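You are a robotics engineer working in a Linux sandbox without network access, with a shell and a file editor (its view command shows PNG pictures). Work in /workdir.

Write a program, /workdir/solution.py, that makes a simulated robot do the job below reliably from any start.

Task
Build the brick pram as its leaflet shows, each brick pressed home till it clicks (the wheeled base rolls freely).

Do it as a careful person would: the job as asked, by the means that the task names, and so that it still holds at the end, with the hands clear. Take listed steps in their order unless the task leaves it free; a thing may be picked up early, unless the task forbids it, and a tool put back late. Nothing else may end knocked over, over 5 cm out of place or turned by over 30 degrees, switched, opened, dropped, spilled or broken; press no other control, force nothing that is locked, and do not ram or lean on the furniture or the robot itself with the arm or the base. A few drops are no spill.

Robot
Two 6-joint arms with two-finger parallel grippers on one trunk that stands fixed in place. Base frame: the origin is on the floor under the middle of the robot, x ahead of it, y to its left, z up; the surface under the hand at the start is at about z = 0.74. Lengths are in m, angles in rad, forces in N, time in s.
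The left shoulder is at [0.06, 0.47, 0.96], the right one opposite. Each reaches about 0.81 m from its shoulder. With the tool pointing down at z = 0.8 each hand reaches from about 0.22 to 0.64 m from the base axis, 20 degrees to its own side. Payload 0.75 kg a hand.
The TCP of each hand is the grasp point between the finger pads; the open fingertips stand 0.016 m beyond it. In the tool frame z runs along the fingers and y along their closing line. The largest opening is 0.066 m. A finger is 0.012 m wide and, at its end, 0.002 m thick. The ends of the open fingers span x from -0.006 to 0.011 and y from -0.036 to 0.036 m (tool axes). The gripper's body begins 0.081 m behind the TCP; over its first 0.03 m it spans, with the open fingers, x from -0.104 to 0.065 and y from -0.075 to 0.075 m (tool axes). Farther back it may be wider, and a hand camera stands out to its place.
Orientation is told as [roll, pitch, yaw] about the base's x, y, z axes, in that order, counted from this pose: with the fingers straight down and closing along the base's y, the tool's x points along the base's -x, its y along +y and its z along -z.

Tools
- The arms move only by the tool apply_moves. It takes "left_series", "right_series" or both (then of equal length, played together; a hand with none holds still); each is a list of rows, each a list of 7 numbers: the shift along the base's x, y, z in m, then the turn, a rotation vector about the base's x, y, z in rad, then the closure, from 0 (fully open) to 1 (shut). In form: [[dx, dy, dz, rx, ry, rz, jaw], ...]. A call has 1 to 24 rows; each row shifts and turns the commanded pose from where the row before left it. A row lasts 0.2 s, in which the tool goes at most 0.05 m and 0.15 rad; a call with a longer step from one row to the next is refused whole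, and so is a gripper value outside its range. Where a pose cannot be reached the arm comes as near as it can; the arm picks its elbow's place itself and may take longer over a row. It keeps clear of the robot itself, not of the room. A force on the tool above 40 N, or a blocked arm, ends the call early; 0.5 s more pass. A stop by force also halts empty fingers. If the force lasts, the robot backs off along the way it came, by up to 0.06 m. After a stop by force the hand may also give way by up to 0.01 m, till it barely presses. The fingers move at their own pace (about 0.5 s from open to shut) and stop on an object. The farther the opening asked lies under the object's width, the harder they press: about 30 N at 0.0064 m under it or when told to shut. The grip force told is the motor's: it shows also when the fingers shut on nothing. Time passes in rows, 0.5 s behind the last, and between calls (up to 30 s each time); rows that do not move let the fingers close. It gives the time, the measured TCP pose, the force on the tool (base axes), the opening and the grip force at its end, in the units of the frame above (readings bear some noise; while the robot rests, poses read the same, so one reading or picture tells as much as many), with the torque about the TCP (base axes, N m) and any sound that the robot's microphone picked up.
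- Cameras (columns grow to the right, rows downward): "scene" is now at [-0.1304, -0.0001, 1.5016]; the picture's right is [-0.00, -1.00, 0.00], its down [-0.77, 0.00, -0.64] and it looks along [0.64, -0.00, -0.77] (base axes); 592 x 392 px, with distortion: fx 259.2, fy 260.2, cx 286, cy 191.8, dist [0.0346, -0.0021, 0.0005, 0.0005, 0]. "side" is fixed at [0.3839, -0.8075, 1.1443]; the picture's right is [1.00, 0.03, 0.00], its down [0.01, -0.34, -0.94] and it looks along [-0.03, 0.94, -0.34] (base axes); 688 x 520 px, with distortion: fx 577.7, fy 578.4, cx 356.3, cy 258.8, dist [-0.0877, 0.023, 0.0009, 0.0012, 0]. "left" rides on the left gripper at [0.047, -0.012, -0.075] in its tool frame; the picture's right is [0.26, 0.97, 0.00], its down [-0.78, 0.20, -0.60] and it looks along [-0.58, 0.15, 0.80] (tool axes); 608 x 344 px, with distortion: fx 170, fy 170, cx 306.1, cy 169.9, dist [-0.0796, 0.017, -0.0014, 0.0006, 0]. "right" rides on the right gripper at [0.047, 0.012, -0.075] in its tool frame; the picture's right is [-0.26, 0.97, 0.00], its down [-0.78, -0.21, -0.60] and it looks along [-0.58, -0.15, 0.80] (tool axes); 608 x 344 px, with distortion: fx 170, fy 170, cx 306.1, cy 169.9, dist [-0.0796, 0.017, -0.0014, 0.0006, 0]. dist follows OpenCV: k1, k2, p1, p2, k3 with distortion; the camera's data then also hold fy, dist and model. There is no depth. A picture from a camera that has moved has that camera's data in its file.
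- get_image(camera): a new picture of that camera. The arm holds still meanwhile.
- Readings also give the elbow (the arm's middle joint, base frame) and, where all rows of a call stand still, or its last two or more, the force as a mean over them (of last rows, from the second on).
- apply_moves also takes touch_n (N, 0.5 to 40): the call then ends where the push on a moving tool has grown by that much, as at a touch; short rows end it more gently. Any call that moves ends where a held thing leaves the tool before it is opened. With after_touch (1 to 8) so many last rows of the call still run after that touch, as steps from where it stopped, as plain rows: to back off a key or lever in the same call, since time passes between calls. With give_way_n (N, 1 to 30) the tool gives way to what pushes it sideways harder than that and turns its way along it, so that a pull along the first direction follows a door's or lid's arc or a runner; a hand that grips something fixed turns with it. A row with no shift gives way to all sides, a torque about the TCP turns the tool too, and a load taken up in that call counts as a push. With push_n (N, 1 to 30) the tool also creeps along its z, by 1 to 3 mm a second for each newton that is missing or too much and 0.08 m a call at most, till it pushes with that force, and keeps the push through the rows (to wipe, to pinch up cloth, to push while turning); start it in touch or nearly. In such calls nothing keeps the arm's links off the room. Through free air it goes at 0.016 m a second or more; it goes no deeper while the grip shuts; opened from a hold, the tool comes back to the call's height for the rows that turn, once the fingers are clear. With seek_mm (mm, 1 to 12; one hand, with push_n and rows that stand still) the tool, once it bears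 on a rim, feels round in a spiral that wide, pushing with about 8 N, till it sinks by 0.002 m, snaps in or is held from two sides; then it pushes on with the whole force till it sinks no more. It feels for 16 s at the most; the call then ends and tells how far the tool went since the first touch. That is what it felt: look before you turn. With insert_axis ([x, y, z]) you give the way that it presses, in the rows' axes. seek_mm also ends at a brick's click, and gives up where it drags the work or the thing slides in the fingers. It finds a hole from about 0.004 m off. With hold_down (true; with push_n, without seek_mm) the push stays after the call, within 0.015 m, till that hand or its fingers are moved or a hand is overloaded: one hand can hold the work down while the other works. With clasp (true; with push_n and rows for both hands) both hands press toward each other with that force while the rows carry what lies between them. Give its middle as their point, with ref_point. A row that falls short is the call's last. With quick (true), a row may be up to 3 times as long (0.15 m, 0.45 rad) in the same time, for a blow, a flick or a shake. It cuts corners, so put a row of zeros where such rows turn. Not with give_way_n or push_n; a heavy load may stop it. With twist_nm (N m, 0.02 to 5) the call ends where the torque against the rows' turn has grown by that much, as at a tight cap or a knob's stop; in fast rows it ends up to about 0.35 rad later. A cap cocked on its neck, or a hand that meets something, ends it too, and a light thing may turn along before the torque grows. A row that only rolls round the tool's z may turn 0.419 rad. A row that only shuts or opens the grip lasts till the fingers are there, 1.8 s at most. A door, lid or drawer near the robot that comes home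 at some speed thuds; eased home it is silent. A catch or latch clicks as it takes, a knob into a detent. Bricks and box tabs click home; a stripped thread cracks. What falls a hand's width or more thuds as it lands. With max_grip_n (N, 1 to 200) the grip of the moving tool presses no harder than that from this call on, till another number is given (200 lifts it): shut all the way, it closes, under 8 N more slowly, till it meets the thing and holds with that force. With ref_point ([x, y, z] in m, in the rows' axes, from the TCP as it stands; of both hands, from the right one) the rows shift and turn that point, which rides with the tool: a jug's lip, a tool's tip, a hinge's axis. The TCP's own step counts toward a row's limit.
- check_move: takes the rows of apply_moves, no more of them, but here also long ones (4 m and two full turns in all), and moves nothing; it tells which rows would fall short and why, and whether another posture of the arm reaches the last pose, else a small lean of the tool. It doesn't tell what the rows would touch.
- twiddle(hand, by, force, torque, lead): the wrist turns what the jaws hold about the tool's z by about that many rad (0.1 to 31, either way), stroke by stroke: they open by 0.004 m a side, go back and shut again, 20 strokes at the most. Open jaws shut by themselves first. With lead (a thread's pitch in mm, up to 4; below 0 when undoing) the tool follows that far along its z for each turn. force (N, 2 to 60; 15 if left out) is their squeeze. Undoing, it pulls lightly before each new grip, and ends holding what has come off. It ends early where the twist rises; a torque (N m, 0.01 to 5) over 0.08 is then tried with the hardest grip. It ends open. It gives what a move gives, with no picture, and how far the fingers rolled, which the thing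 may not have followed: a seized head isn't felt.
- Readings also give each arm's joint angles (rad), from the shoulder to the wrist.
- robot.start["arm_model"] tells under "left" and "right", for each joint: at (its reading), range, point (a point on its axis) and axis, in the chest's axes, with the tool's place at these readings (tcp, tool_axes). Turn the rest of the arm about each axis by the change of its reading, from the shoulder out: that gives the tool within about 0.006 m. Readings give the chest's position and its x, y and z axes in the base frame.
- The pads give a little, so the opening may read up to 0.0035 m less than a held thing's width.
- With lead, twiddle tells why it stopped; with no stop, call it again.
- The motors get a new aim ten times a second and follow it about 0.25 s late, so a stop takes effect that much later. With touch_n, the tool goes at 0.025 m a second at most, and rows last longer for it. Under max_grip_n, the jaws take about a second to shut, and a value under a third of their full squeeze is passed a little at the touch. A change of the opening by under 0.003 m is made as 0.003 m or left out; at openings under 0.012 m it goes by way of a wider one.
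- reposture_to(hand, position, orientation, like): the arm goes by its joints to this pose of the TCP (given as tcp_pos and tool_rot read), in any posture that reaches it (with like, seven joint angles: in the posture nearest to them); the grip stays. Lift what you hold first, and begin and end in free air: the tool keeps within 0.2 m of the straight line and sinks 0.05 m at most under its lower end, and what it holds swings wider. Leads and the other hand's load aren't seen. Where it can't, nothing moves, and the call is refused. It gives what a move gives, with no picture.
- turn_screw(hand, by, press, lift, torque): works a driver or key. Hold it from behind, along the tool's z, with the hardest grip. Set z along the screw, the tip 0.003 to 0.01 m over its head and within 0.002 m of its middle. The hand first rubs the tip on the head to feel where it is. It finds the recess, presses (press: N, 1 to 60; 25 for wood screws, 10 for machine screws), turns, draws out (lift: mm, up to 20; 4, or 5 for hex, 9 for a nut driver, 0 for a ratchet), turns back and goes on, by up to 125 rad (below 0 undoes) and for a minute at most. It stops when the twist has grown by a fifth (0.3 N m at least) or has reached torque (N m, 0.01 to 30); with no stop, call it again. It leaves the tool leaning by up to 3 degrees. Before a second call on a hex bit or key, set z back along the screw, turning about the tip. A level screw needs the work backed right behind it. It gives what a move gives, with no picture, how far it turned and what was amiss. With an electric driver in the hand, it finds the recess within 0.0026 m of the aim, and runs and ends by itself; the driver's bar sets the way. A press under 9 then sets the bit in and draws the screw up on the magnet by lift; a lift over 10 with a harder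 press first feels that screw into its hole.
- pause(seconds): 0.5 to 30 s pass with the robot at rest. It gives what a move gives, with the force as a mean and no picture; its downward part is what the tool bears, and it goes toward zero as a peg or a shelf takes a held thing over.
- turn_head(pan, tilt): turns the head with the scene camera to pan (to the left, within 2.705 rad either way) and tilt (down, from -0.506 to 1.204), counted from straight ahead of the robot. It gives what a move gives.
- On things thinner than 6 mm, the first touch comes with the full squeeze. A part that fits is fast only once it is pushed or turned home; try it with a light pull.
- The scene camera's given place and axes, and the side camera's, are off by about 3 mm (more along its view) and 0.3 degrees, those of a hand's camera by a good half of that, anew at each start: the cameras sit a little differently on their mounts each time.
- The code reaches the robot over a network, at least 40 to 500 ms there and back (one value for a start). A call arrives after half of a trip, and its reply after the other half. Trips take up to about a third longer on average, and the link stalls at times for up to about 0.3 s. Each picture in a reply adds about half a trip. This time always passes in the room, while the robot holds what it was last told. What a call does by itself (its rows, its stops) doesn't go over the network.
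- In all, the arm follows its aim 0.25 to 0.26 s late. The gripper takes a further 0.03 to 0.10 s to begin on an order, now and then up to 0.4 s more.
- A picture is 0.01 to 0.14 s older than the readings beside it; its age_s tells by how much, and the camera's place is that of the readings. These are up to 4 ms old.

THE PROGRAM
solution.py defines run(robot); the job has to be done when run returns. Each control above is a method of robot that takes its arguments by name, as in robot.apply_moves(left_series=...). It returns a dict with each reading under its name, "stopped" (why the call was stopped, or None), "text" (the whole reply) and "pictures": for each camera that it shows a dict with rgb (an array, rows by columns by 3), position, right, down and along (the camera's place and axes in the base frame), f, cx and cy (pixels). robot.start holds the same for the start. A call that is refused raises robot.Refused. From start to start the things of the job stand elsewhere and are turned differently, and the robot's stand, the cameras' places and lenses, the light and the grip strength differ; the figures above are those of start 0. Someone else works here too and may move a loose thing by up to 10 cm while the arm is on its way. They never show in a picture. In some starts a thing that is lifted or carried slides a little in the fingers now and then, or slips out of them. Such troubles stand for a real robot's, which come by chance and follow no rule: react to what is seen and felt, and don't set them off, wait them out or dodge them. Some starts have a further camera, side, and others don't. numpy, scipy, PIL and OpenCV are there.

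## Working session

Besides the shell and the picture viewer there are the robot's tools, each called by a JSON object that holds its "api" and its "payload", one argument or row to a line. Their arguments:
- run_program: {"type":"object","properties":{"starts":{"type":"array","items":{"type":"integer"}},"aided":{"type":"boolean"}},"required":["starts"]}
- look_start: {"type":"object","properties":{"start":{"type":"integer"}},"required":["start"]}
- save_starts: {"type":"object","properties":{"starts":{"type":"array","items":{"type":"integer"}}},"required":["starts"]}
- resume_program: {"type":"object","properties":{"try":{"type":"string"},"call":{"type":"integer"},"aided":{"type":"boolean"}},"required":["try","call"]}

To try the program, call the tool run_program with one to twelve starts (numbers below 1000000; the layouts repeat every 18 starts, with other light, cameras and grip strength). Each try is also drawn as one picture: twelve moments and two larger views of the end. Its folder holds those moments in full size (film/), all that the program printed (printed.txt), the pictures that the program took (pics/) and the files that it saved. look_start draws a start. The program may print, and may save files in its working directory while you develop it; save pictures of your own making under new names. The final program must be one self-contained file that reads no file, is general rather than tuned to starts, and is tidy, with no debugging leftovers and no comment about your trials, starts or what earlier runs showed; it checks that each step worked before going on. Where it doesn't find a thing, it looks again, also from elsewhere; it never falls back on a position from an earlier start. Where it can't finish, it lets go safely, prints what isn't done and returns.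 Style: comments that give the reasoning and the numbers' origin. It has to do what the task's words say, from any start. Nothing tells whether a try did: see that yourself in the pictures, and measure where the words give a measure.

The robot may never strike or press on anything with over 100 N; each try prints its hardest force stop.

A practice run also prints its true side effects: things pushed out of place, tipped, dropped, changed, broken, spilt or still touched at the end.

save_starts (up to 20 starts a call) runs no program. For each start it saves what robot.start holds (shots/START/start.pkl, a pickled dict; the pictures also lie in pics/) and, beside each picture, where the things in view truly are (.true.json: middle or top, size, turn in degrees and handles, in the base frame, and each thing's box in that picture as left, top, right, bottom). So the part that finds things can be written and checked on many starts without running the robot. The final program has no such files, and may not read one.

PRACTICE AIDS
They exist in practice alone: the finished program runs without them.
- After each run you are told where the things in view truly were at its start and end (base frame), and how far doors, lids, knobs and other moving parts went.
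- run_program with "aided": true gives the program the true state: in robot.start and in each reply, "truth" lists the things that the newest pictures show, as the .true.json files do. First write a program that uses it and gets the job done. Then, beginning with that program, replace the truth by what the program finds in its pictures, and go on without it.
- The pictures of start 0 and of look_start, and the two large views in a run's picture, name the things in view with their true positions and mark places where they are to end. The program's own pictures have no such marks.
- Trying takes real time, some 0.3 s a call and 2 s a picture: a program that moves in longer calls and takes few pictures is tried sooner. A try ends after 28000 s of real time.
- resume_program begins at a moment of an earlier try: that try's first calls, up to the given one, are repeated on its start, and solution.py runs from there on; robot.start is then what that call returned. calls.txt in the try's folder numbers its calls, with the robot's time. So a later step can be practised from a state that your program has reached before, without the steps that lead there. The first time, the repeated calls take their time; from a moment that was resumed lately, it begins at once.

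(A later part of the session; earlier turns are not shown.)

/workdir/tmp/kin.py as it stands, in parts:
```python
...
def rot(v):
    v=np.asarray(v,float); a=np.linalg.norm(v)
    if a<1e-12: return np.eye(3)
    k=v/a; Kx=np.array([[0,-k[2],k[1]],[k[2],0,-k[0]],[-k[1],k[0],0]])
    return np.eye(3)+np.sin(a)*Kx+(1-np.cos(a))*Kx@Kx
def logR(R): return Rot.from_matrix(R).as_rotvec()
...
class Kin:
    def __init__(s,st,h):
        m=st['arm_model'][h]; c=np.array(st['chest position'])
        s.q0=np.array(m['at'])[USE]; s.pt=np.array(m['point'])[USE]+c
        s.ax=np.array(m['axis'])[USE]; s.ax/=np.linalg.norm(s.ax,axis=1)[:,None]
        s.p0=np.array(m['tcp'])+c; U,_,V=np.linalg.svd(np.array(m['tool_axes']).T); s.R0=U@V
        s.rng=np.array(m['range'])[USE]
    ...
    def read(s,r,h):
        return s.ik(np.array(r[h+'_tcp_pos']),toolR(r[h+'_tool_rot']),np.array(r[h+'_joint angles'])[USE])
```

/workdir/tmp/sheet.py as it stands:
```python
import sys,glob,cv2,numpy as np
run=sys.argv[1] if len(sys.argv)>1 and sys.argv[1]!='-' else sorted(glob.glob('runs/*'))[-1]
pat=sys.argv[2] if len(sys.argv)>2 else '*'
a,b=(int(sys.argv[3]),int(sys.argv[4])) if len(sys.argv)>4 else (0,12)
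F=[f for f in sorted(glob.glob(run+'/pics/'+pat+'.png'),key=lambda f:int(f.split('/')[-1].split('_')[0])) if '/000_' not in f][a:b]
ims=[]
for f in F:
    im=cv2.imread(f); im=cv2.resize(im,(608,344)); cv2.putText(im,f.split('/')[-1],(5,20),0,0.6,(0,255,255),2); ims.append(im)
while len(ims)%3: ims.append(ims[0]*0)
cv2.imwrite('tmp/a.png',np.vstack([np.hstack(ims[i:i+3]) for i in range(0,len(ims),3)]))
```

View /workdir/tmp/a.png

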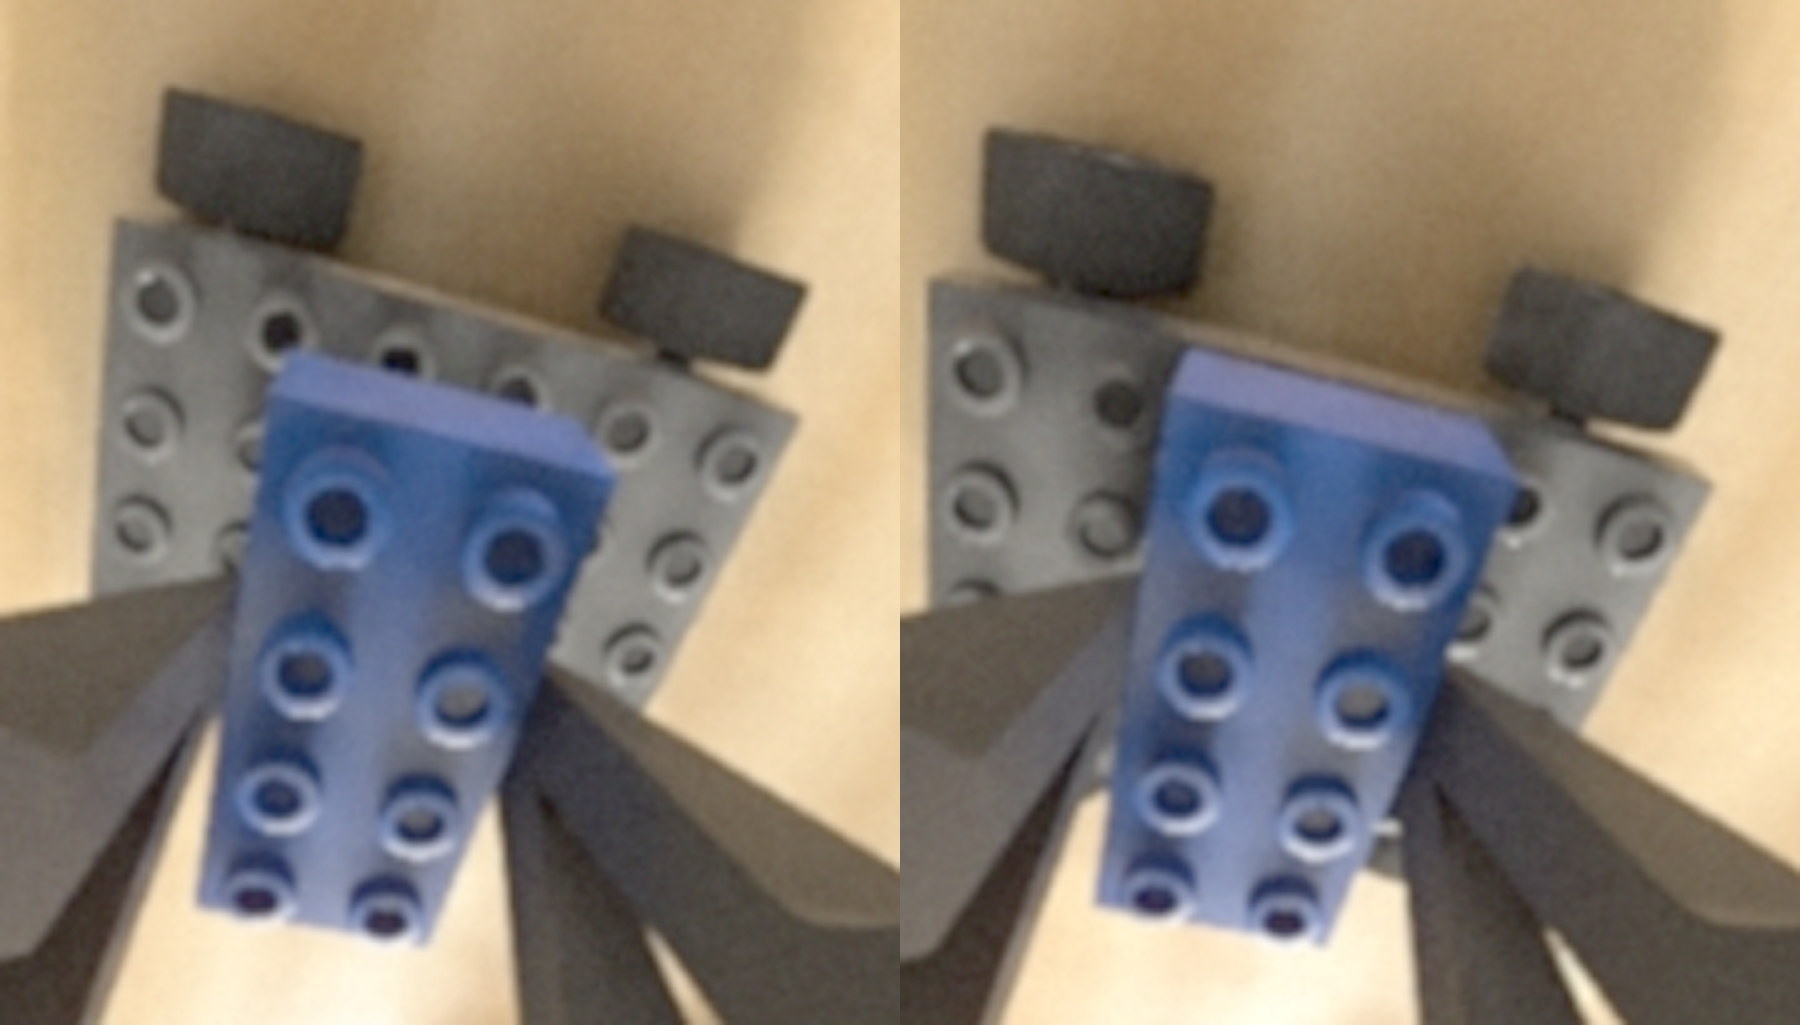

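View /workdir/tmp/b.png

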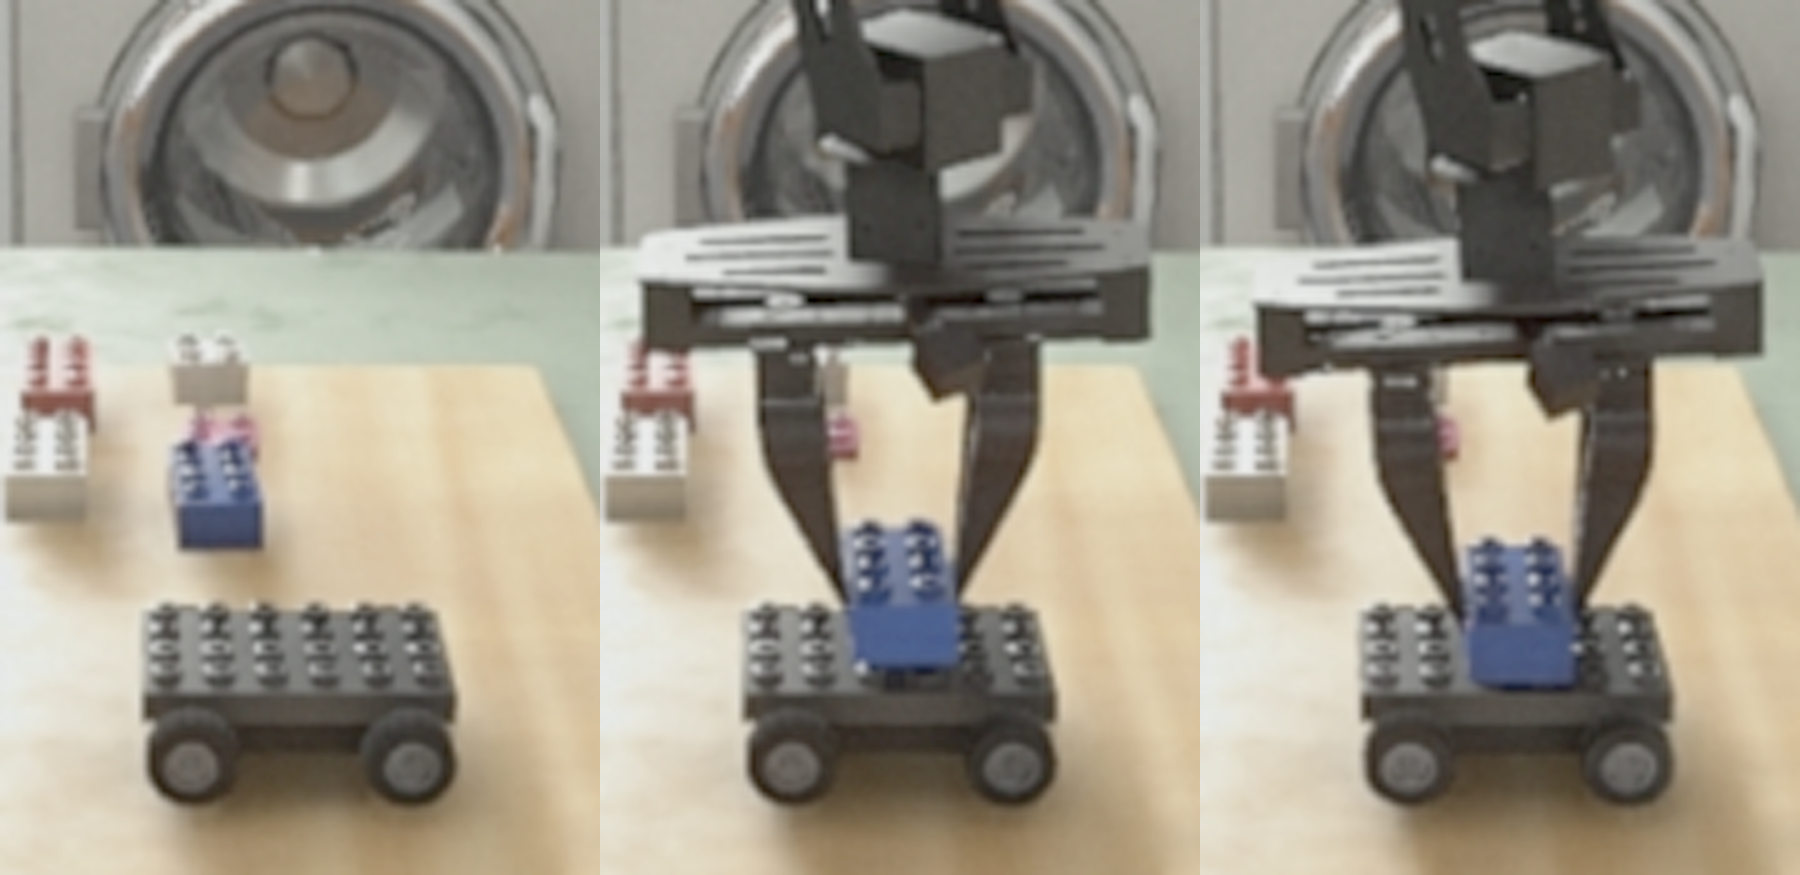

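```bash
cd /workdir; python3 -c "
import json,glob
for s in range(18):
    T={}
    for f in sorted(glob.glob(f'shots/{s}/pics/*.true.json')):
        for t in json.load(open(f))['things']:
            T[(t['name'],tuple(t['centre']))]=t
    for k,t in T.items():
        if t.get('tilt') or t.get('foot_top_z',[.749])[0]!=0.749 or set(t)-{'name','centre','size','yaw','tilt','foot_top_z','box','moves','axis','pivot','now','shut_open'}: print(s,t)
"
python3 -c "
import pickle,cv2,numpy as np
ims=[]
for s in (7,10,16,8,13,17):
    d=pickle.load(open(f'shots/{s}/start.pkl','rb'))
    ims.append(d['pictures']['side']['rgb'][...,::-1][:, 40:648])
cv2.imwrite('tmp/a.png',np.vstack([np.hstack(ims[i*3:i*3+3]) for i in range(2)]))
"
```

```text
4 {'name': 'blue two-by-four brick', 'centre': [0.353, -0.444, 0.752], 'size': [0.064, 0.032, 0.023], 'yaw': -163.0, 'tilt': 0, 'foot_top_z': [0.74, 0.763], 'box': [430, 417, 487, 468]}
7 {'name': 'yellow round brick', 'centre': [0.266, -0.486, 0.748], 'size': [0.016, 0.016, 0.023], 'yaw': 1.0, 'tilt': 90, 'foot_top_z': [0.739, 0.756], 'box': [494, 259, 503, 267]}
10 {'name': 'blue two-by-four brick', 'centre': [0.434, -0.444, 0.752], 'size': [0.064, 0.032, 0.023], 'yaw': -138.0, 'tilt': 0, 'foot_top_z': [0.74, 0.763], 'box': [322, 247, 352, 261]}
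10 {'name': 'blue one-by-four brick', 'centre': [0.36, -0.442, 0.756], 'size': [0.064, 0.016, 0.023], 'yaw': 81.0, 'tilt': 8, 'foot_top_z': [0.74, 0.772], 'box': [364, 247, 374, 260]}
12 {'name': 'yellow round brick', 'centre': [0.41, -0.432, 0.752], 'size': [0.016, 0.016, 0.023], 'yaw': 158.0, 'tilt': 0, 'foot_top_z': [0.74, 0.763], 'box': [412, 254, 419, 264]}
13 {'name': 'yellow round brick', 'centre': [0.367, -0.574, 0.752], 'size': [0.016, 0.016, 0.023], 'yaw': -89.0, 'tilt': 0, 'foot_top_z': [0.74, 0.763], 'box': [471, 431, 489, 461]}
14 {'name': 'yellow round brick', 'centre': [0.453, -0.479, 0.752], 'size': [0.016, 0.016, 0.023], 'yaw': 21.0, 'tilt': 0, 'foot_top_z': [0.74, 0.763], 'box': [532, 430, 550, 458]}
16 {'name': 'blue two-by-four brick', 'centre': [0.342, -0.334, 0.757], 'size': [0.064, 0.032, 0.023], 'yaw': -73.0, 'tilt': 9, 'foot_top_z': [0.74, 0.774], 'box': [470, 200, 487, 218]}
17 {'name': 'yellow round brick', 'centre': [0.275, -0.347, 0.752], 'size': [0.016, 0.016, 0.023], 'yaw': -19.0, 'tilt': 0, 'foot_top_z': [0.74, 0.763], 'box': [380, 432, 395, 456]}
```

View /workdir/tmp/a.png

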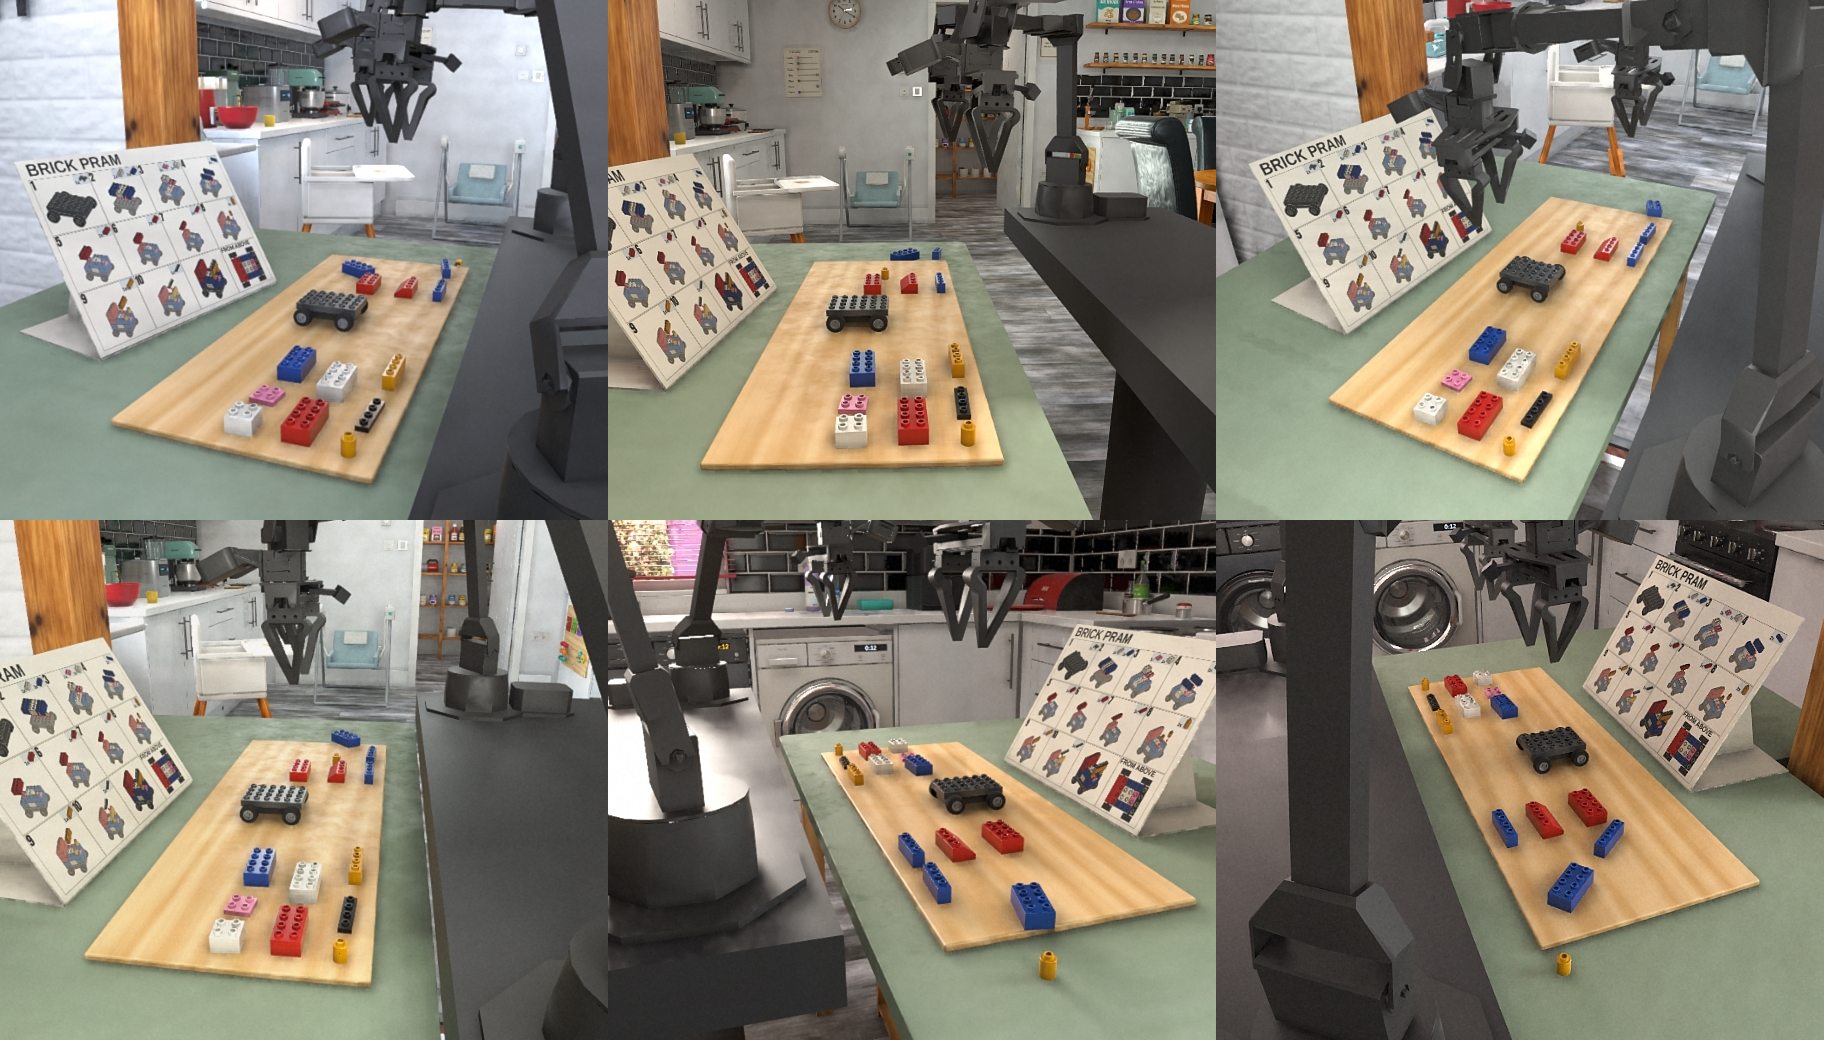

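```bash
cd /workdir
cat > tmp/vis.py <<'E'
import numpy as np, cv2
from kin import rot, logR
PITCH,BRICK,PLATE=0.016,0.0192,0.0064
STUD_R,HOLE_R,STUD_H,GAP=0.0046,0.0028,0.004,0.0002
DECK=0.032
def pose(R=np.eye(3),p=(0,0,0)):
    T=np.eye(4);T[:3,:3]=R;T[:3,3]=p;return T
def inv(T): return pose(T[:3,:3].T,-T[:3,:3].T@T[:3,3])
def app(T,P): return P@T[:3,:3].T+T[:3,3]
def nudge(T,d): return T@pose(rot(d[3:]),d[:3])
def diff(A,B):
    D=inv(A)@B; return np.r_[D[:3,3],logR(D[:3,:3])]
class View:
    def __init__(s,pic):
        s.rgb=np.asarray(pic['rgb']); s.h,s.w=s.rgb.shape[:2]
        U,_,V=np.linalg.svd(np.array([pic['right'],pic['down'],pic['along']],float).T)
        s.T=pose(U@V,pic['position'])
        s.f=np.array([pic['f'],pic.get('fy',pic['f'])]); s.c=np.array([pic['cx'],pic['cy']])
        s.dist=np.array(pic.get('dist',[0]*5),float)
        s.img=s.rgb.astype(np.float32)
    def project(s,P):
        z=np.maximum(P[...,2],1e-3); x,y=P[...,0]/z,P[...,1]/z; k1,k2,p1,p2,k3=s.dist
        r=np.minimum(x*x+y*y,6.); g=1+r*(k1+r*(k2+r*k3))
        return np.stack([x*g+2*p1*x*y+p2*(r+2*x*x),y*g+p1*(r+2*y*y)+2*p2*x*y],-1)*s.f+s.c
    def rays(s,uv):
        K=np.array([[s.f[0],0,s.c[0]],[0,s.f[1],s.c[1]],[0,0,1]])
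        x=cv2.undistortPointsIter(np.asarray(uv,float).reshape(-1,1,2),K,s.dist,None,None,(3,30,1e-4))[:,0]
        return np.c_[x,np.ones(len(x))]
def sample(img,uv):
    sh=uv.shape[:-1]; m=uv.reshape(-1,sh[-1],2).astype(np.float32)
    return cv2.remap(img,m[...,0],m[...,1],cv2.INTER_LINEAR,borderMode=cv2.BORDER_REPLICATE).reshape(*sh,-1)
class Shape:
    """convex prisms, cylinders"""
    def __init__(s): s.lines=[];s.hulls=[];s.cyls=[]
    def prism(s,prof,ly,T):
        A=app(T,np.array([[x,-ly/2,z] for x,z in prof])); B=app(T,np.array([[x,ly/2,z] for x,z in prof])); n=len(prof)
        for i in range(n): s.lines+=[(A[i],A[(i+1)%n]),(B[i],B[(i+1)%n]),(A[i],B[i])]
        s.hull(np.vstack([A,B]))
    def hull(s,V):
        from scipy.spatial import ConvexHull
        s.hulls.append(np.unique(ConvexHull(V).equations.round(7),axis=0))
    def cyl(s,c,ax,r,h,kind): s.cyls.append((np.array(c,float),np.array(ax,float),r,h,kind))
def brick(nx,ny,h,T=np.eye(4),s=None,slope=False):
    s=s or Shape(); a,b=nx*PITCH/2-GAP,ny*PITCH-2*GAP
    s.prism([(-a,0),(a,0),(a,h),(-a,h)],b,T)
    for i in range(nx):
        for j in range(ny): s.cyl(app(T,np.array([(i-(nx-1)/2)*PITCH,(j-(ny-1)/2)*PITCH,h])),T[:3,2],STUD_R,STUD_H,'stud')
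    return s
def base(s=None):
    s=brick(6,4,0.0096,pose(p=(0,0,-0.0096)),s)
    for x in(-1,1):
        for y in(-1,1): s.cyl([x*0.0336,y*0.034,0.014-DECK],[0,y,0],0.014,0.011,'wheel')
    return s
def hidden(s,eye,P,eps=0.0003):
    D=eye-P; L=np.linalg.norm(D,axis=1); D=D/L[:,None]; out=np.zeros(len(P),bool)
    for E in s.hulls:
        a=P@E[:,:3].T+E[:,3]+5e-5; b=D@E[:,:3].T; b=np.where(np.abs(b)<1e-9,1e-9,b); t=-a/b
        lo=np.maximum(np.where(b<0,t,-9).max(1),eps); hi=np.minimum(np.where(b>0,t,9).min(1),L)
        out|=hi>lo
    if s.cyls:
        C,A,r,h=[np.array([c[i] for c in s.cyls]) for i in range(4)]
        O=P[:,None]-C; oa=(O*A).sum(-1); da=D@A.T; da=np.where(np.abs(da)<1e-9,1e-9,da)
        qa=1-da**2+1e-12; qb=np.einsum('nkj,nj->nk',O,D)-oa*da; qc=(O*O).sum(-1)-oa**2-(r-1e-4)**2
        disc=qb**2-qa*qc; sq=np.sqrt(np.maximum(disc,0)); t0,t1=(5e-5-oa)/da,(h-5e-5-oa)/da
        lo=np.maximum(np.maximum((-qb-sq)/qa,np.minimum(t0,t1)),eps); hi=np.minimum((-qb+sq)/qa,np.maximum(t0,t1))
        out|=((disc>0)&(hi>lo)).any(1)
    return out
def edges(s,eye,step=0.0015):
    P,Tn,G,Kd=[],[],[],[]
    def add(p,t,k):
        P.append(p);Tn.append(np.broadcast_to(t,p.shape));G.append(np.full(len(p),len(G)));Kd.append(np.full(len(p),k))
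    def line(a,b,k):
        L=np.linalg.norm(b-a); n=max(1,int(L/step)-1); add(a+(b-a)*((np.arange(n)+1)/(n+1))[:,None],(b-a)/L,k)
    for a,b in s.lines: line(a,b,0)
    for c,ax,r,h,kind in s.cyls:
        u=eye-c; u-=ax*(u@ax); d=np.linalg.norm(u); u/=d; v=np.cross(ax,u)
        def ring(rr,z,k):
            n=max(10,int(2*np.pi*rr/step)); a=(np.arange(n)+.5)[:,None]*2*np.pi/n
            add(c+ax*z+rr*(np.cos(a)*u+np.sin(a)*v),np.cos(a)*v-np.sin(a)*u,k)
        if kind=='stud': ring(r,h,1); ring(HOLE_R,h,2)
        else:
            ring(r,0,3); ring(r,h,3)
            if d>r:
                for sg in(-1,1):
                    o=c+r*(u*r/d+sg*v*np.sqrt(1-(r/d)**2)); line(o,o+ax*h,3)
    P,Tn,G,Kd=map(np.concatenate,(P,Tn,G,Kd)); ok=~hidden(s,eye,P)
    return P[ok],Tn[ok],G[ok],Kd[ok]
def draw(view,items,box,z=5,gam=0.6):
    x0,y0,x1,y1=box
    im=(255*(cv2.resize(view.rgb[y0:y1,x0:x1,::-1],None,fx=z,fy=z,interpolation=cv2.INTER_CUBIC)/255.)**gam).astype(np.uint8)
    for uv,col in items:
        for p in (uv-[x0,y0]+0.5)*z-0.5: cv2.circle(im,(int(round(p[0]*4)),int(round(p[1]*4))),5,col,-1,cv2.LINE_AA,2)
    return im
def fit(view,s,T,sig,others=(),mask=None,ranges=(6,4,2.5,1.5,1.5),kw=(1,0.3,0.5,0.5),T0=None):
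    T0=T if T0 is None else T0; Wp=np.diag(1/np.array(sig)**2)
    for rg in ranges:
        eye=inv(T)[:3,3]; P,Tn,G,Kd=edges(s,eye); Pc=app(T,P); ok=np.ones(len(P),bool)
        for o,To in others: Ti=inv(To); ok&=~hidden(o,Ti[:3,3],app(Ti,Pc))
        uv=view.project(Pc); ok&=(uv>3).all(1)&(uv[:,0]<view.w-4)&(uv[:,1]<view.h-4)
        if mask is not None: ok&=sample(mask,uv[None])[0,:,0]<0.1
        P,Tn,G,Kd,uv=P[ok],Tn[ok],G[ok],Kd[ok],uv[ok]
        t=view.project(app(T,P+1e-4*Tn))-uv; t/=np.linalg.norm(t,axis=1)[:,None]+1e-12; n=np.c_[-t[:,1],t[:,0]]
        J=np.stack([((view.project(app(nudge(T,np.eye(6)[k]*1e-5),P))-uv)*n).sum(1)/1e-5 for k in range(6)],1)
        S=np.arange(-rg-1.5,rg+1.51,0.5)
        pr=sum(sample(view.img,uv[:,None]+S[None,:,None]*n[:,None]+a*t[:,None]) for a in(-1,0,1))/3
        g=pr[:,3:]+pr[:,2:-1]-pr[:,1:-2]-pr[:,:-3]; Sg=(S[3:]+S[:-3])/2
        g=np.linalg.norm(g,axis=2)/2
        pk=(g[:,1:-1]>=g[:,:-2])&(g[:,1:-1]>g[:,2:])
        den=g[:,:-2]-2*g[:,1:-1]+g[:,2:]; off=Sg[1:-1]+0.25*(g[:,:-2]-g[:,2:])/np.minimum(den,-1e-6)
        st=np.where(pk,g[:,1:-1]**2/(g[:,1:-1]**2+12**2),0)
        d=np.zeros(6); e0=diff(T,T0)
        for sg in (rg*0.6,rg*0.45,rg*0.33,rg*0.33):
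            r=off-(J@d)[:,None]; w=st*np.exp(-0.5*np.minimum((r/sg)**2,50)); tot=w.sum(1)
            m=(w*off).sum(1)/(tot+1e-9); W=tot/np.maximum(tot,1)*np.array(kw)[Kd]
            A=(J*W[:,None]).T@J/max(1.,sg*2)**2
            d=np.linalg.solve(A+Wp,(J*W[:,None]).T@m/max(1.,sg*2)**2+Wp@e0)
        T=nudge(T,d)
    return T,dict(uv=view.project(app(T,P)),W=W,res=m-J@d,Kd=Kd,G=G,P=P,n=n,cov=np.linalg.inv(A+Wp))
E
cat > tmp/t1.py <<'E'
import sys,pickle,glob,time; sys.path.insert(0,'/workdir/tmp')
from vis import *
np.set_printoptions(precision=2,suppress=True,linewidth=200)
st,log=pickle.load(open('runs/008_start0/log.pkl','rb'))
pics=[(l[1],l[2]) for l in log if l[0]=='pic' and 'left' in l[2]['pictures']]
B=brick(2,4,BRICK); S=base(); ims=[]
for tag,r in pics[6:]:
    v=View(r['pictures']['left'])
    tb=[t for t in r['truth'] if t['name'].startswith('blue two') and abs(t['centre'][1])<0.05][0]
    ts=[t for t in r['truth'] if 'base' in t['name']][0]
    Tb=inv(v.T)@pose(rot([0,0,np.radians(tb['yaw']-90)]),np.array(tb['centre'])-[0,0,0.0116])
    Ts=inv(v.T)@pose(rot([0,0,np.radians(ts['yaw'])]),np.array(ts['centre'])+[0,0,DECK-0.018])
    mask=np.zeros((v.h,v.w),np.float32)
    cv2.fillPoly(mask,[np.array([[0,135],[283,122],[270,200],[200,344],[0,344]]),np.array([[345,138],[608,260],[608,344],[340,344],[332,170]])],1)
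    t0=time.time()
    Tb1,ib=fit(v,B,Tb,[.004]*3+[.06]*3)
    Ts1,iS=fit(v,S,Ts,[.004]*3+[.06]*3,others=[(B,Tb1)],mask=mask)
    d=diff(Ts1,Tb1); print(tag,d[:3]*1e3,d[3:]*57.3,'| brick',Tb1[:3,3]*1e3,logR(Tb1[:3,:3])*57.3,'| base',diff(Ts,Ts1)*[1e3,1e3,1e3,57.3,57.3,57.3],'%.2f'%(time.time()-t0))
    ims.append(draw(v,[(ib['uv'],(0,255,255)),(iS['uv'],(0,0,255))],(235,10,415,215)))
cv2.imwrite('tmp/a.png',np.hstack([ims[0],ims[-1]]))
E
python3 tmp/t1.py
```

```text
hover [ 5.14  2.82 34.71] [-0.14 -4.23 -2.13] | brick [ -0.79 -20.13 106.55] [-21.64 161.8   58.59] | base [-3.4  -3.07 -2.66 -2.07  1.64  0.9 ] 0.07
hover [ 3.76 -1.71 27.86] [ 1.9  -2.12 -0.98] | brick [ -1.72 -20.27 106.82] [-20.06 163.3   58.25] | base [-3.06 -2.49 -3.32 -3.82  0.35  0.4 ] 0.06
hover [ 0.75 -2.9  16.47] [-1.86 -2.93 -2.06] | brick [ -0.15 -19.97 106.72] [-21.72 163.26  59.01] | base [-2.3  -0.44 -1.16 -0.68  1.7   0.55] 0.06
hover [-0.06 -2.53 14.76] [-3.83  0.11  0.64] | brick [  1.34 -19.39 106.74] [-19.08 165.72  58.98] | base [-2.44 -0.44 -1.82  1.47 -0.06  0.34] 0.06
pressed [2.02 2.97 1.79] [ 4.11 -4.99  1.15] | brick [ -1.93 -18.32 115.38] [-18.03 164.67  49.94] | base [-1.53 -1.04 -2.21 -1.83  0.91 -0.72] 0.06
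```

View /workdir/tmp/a.png

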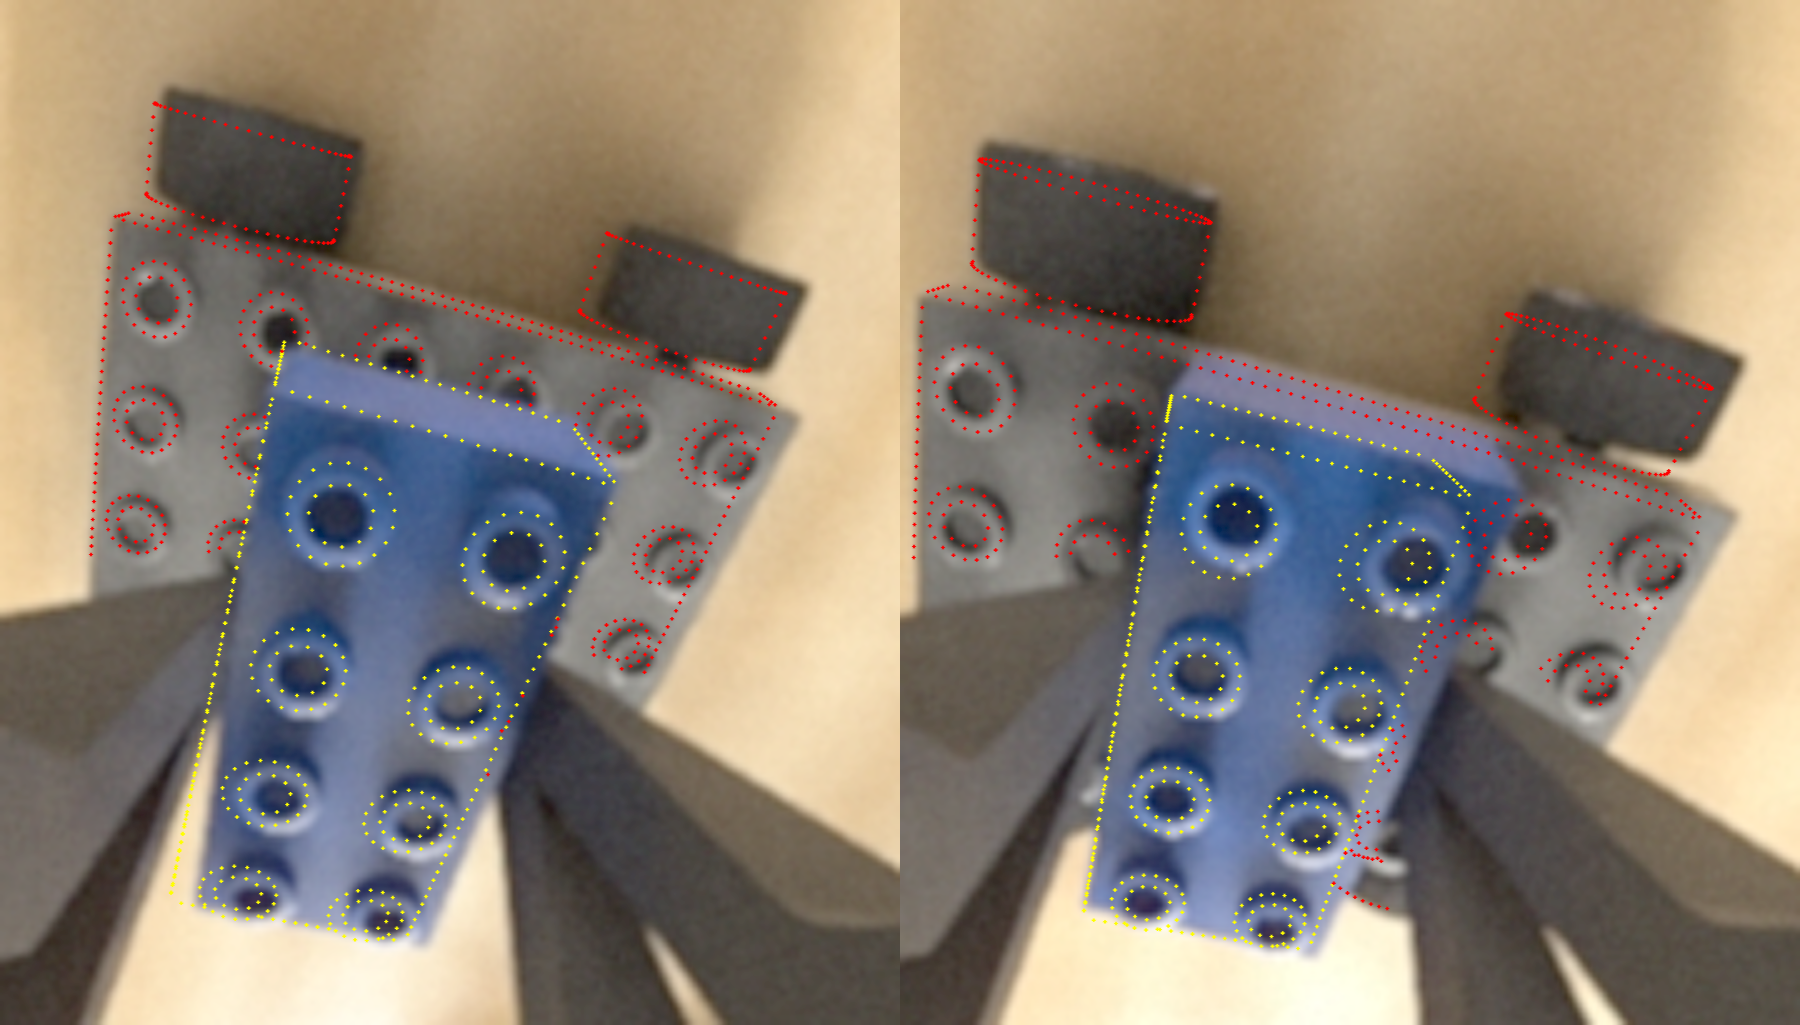

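```bash
cd /workdir; python3 - <<'E'
s=open('tmp/vis.py').read()
i=s.index('def edges('); j=s.index('def draw(')
s=s[:i]+'''def edges(s,eye,step):
    P,Tn,G,Kd=[],[],[],[]; cnt=[0]
    def add(p,t,k,per):
        g=np.arange(len(p))*max(1,round(len(p)/per))//len(p)
        P.append(p);Tn.append(np.broadcast_to(t,p.shape));G.append(cnt[0]+g);Kd.append(np.full(len(p),k)); cnt[0]+=g[-1]+1
    def line(a,b,k):
        L=np.linalg.norm(b-a); n=max(1,int(L/step)-1); add(a+(b-a)*((np.arange(n)+1)/(n+1))[:,None],(b-a)/L,k,6)
    for a,b in s.lines: line(a,b,0)
    for c,ax,r,h,kind in s.cyls:
        u=eye-c; u-=ax*(u@ax); d=np.linalg.norm(u); u/=d; v=np.cross(ax,u)
        def ring(rr,z,k,per):
            n=max(10,int(2*np.pi*rr/step)); a=(np.arange(n)+.5)[:,None]*2*np.pi/n
            add(c+ax*z+rr*(np.cos(a)*u+np.sin(a)*v),np.cos(a)*v-np.sin(a)*u,k,per)
        if kind=='stud': ring(r,h,1,99); ring(HOLE_R,h,2,99)
        else:
            ring(r,0,3,4); ring(r,h,3,4)
            if d>r:
                for sg in(-1,1):
                    o=c+r*(u*r/d+sg*v*np.sqrt(1-(r/d)**2)); line(o,o+ax*h,3)
    P,Tn,G,Kd=map(np.concatenate,(P,Tn,G,Kd)); ok=~hidden(s,eye,P)
    return P[ok],Tn[ok],G[ok],Kd[ok]
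'''+s[j:s.index('def fit(')]+'''
def outline(view,s,T,others,mask):
    eye=inv(T)[:3,3]; P,Tn,G,Kd=edges(s,eye,2.0*np.linalg.norm(eye)/view.f[0]); Pc=app(T,P); ok=np.ones(len(P),bool)
    for o,To in others: Ti=inv(To); ok&=~hidden(o,Ti[:3,3],app(Ti,Pc))
    uv=view.project(Pc); ok&=(uv>3).all(1)&(uv[:,0]<view.w-4)&(uv[:,1]<view.h-4)
    if mask is not None: ok&=sample(mask,uv[None])[0,:,0]<0.1
    P,Tn,G,Kd,uv=P[ok],Tn[ok],G[ok],Kd[ok],uv[ok]
    t=view.project(app(T,P+1e-4*Tn))-uv; t/=np.linalg.norm(t,axis=1)[:,None]+1e-12; n=np.c_[-t[:,1],t[:,0]]
    J=np.stack([(view.project(app(nudge(T,np.eye(6)[k]*1e-5),P))-uv)/1e-5 for k in range(6)],2)
    return P,uv,t,n,J,np.unique(G,return_inverse=True)[1],Kd
def grads(view):
    if not hasattr(view,'g'):
        b=cv2.GaussianBlur(view.img,(0,0),0.6)
        view.g=[cv2.Sobel(b,cv2.CV_32F,1,0)/8,cv2.Sobel(b,cv2.CV_32F,0,1)/8]
    return view.g
def across(view,uv,n):
    gx,gy=grads(view); return sample(gx,uv)*n[...,:1]+sample(gy,uv)*n[...,1:]
def sat(g,c): return g/(g+c)
RNG=np.random.default_rng(0)
def search(view,s,T,sig,others=(),mask=None,rg=12,T0=None,n=3000):
    from scipy.ndimage import gaussian_filter1d as gf
    P,uv,t,nn,J,G,Kd=outline(view,s,T,others,mask); sig=np.array(sig); e0=np.zeros(6) if T0 is None else diff(T,T0)
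    S=np.arange(-rg,rg+.01,0.5); M=(G==np.arange(G.max()+1)[:,None]).astype(np.float32); cnt=M.sum(1); M/=cnt[:,None]
    kd=(M@Kd).round(); L=(kd==0)|(kd==3); Jn=M[L]@np.einsum('ni,nik->nk',nn,J)
    g=across(view,uv[:,None]+S[None,:,None]*nn[:,None],nn[:,None])
    g=np.linalg.norm((M[L]@g.reshape(len(uv),-1)).reshape(L.sum(),-1,3),axis=2)
    g=np.maximum(0,g-0.8*gf(g,4,axis=1,mode='nearest')); A=sat(g,2.5)*cnt[L,None]
    R=kd==2; sel=R[G]; S2=np.arange(-rg,rg+.01,1.); m=len(S2)
    if R.any():
        grid=np.stack(np.meshgrid(S2,S2),-1).reshape(-1,2)
        g=across(view,uv[sel][:,None]+grid[None],nn[sel][:,None])
        g=np.linalg.norm((M[R][:,sel]@g.reshape(sel.sum(),-1)).reshape(R.sum(),-1,3),axis=2)
        B=(sat(g,10.)*cnt[R,None]).reshape(-1,m,m); Jr=(M[R]@J.reshape(len(J),-1)).reshape(-1,2,6)
    def score(D,sm):
        a=gf(A,2*sm,axis=1); i=np.clip(np.rint((D@Jn.T+rg)*2),0,len(S)-1).astype(int)
        sc=a[np.arange(len(a)),i].sum(1)
        if R.any():
            b=gf(gf(B,sm,axis=1),sm,axis=2); i=np.clip(np.rint(np.einsum('dk,gik->dgi',D,Jr)+rg),0,m-1).astype(int)
            sc=sc+b[np.arange(len(b)),i[...,1],i[...,0]].sum(1)
        return sc-1.0*(((D-e0)/sig)**2).sum(1)
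    H=(Jn*cnt[L,None]).T@Jn/cnt[L].sum()
    D=e0+RNG.normal(size=(n*3,6))*sig
    for sm,k in ((2.,150),(1.6,100),(1.3,60),(1.,40),(0.8,20),(0.6,10),(0.4,5),(0.4,1)):
        sc=score(D,sm); o=np.argsort(-sc)[:k]; top=D[o]
        C=np.linalg.cholesky(np.linalg.inv(H/(0.45*sm)**2+np.diag(4/sig**2)))
        D=np.vstack([top,top[RNG.integers(k,size=n)]+RNG.normal(size=(n,6))@C.T])
    return nudge(T,top[0]),sc[o[0]]
def fit(view,s,T,sig,others=(),mask=None,ranges=(2.5,1.5,1.5),kw=(1,0.3,0.5,0.5),T0=None):
    T0=T if T0 is None else T0; Wp=np.diag(1/np.array(sig)**2)
    for rg in ranges:
        P,uv,t,n,J,G,Kd=outline(view,s,T,others,mask); J=np.einsum('ni,nik->nk',n,J)
        S=np.arange(-rg-1.5,rg+1.51,0.5)
        pr=sum(sample(view.img,uv[:,None]+S[None,:,None]*n[:,None]+a*t[:,None]) for a in(-1,0,1))/3
        g=pr[:,3:]+pr[:,2:-1]-pr[:,1:-2]-pr[:,:-3]; Sg=(S[3:]+S[:-3])/2
        g=np.linalg.norm(g,axis=2)/2
        pk=(g[:,1:-1]>=g[:,:-2])&(g[:,1:-1]>g[:,2:])
        den=g[:,:-2]-2*g[:,1:-1]+g[:,2:]; off=Sg[1:-1]+0.25*(g[:,:-2]-g[:,2:])/np.minimum(den,-1e-6)
        st=np.where(pk,g[:,1:-1]**2/(g[:,1:-1]**2+12**2),0)
        d=np.zeros(6); e0=diff(T,T0)
        for sg in (rg*0.6,rg*0.45,rg*0.33,rg*0.33):
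            r=off-(J@d)[:,None]; w=st*np.exp(-0.5*np.minimum((r/sg)**2,50)); tot=w.sum(1)
            m=(w*off).sum(1)/(tot+1e-9); W=tot/np.maximum(tot,1)*np.array(kw)[Kd]
            A=(J*W[:,None]).T@J/max(1.,sg*2)**2
            d=np.linalg.solve(A+Wp,(J*W[:,None]).T@m/max(1.,sg*2)**2+Wp@e0)
        T=nudge(T,d)
    return T,dict(uv=view.project(app(T,P)),W=W,res=m-J@d,Kd=Kd,G=G,P=P,n=n,cov=np.linalg.inv(A+Wp))
def locate(view,s,T0,sig,others=(),mask=None):
    T,sc=search(view,s,T0,sig,others,mask,14)
    T,sc=search(view,s,T,sig,others,mask,14,T0=T0)
    T,info=fit(view,s,T,sig,others,mask,T0=T0); info['sc']=sc
    return T,info
'''
open('tmp/vis.py','w').write(s)
E
sed -i 's/=fit(v/=locate(v/' tmp/t1.py; python3 tmp/t1.py
```

```text
hover [ 4.73  2.16 30.01] [ 2.86 -1.79  1.29] | brick [  1.18 -19.56 106.77] [-18.51 165.12  59.2 ] | base [-4.68 -3.67  2.3  -5.02  1.19  0.62] 0.20
hover [ 1.93 -1.25 22.85] [ 2.73 -1.2   0.53] | brick [  1.28 -19.5  106.75] [-18.73 165.38  59.07] | base [-4.51 -3.2   2.23 -4.91  1.    0.54] 0.15
hover [ 0.61 -1.46 13.52] [ 2.27 -1.77  0.29] | brick [  1.3  -19.51 106.68] [-18.92 165.41  59.29] | base [-3.52 -2.81  2.04 -4.7   1.58  0.64] 0.15
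hover [ 0.99 -1.53 10.51] [ 1.94 -1.49  0.37] | brick [  1.34 -19.4  106.73] [-19.05 165.7   59.01] | base [-3.77 -2.63  2.3  -4.32  1.47  0.59] 0.15
pressed [ 1.36 -1.97  4.93] [ 0.84 -0.04 -0.61] | brick [  1.6  -18.53 106.16] [-22.21 167.33  58.4 ] | base [-3.2  -2.66  1.75 -3.97  1.38  0.53] 0.16
```

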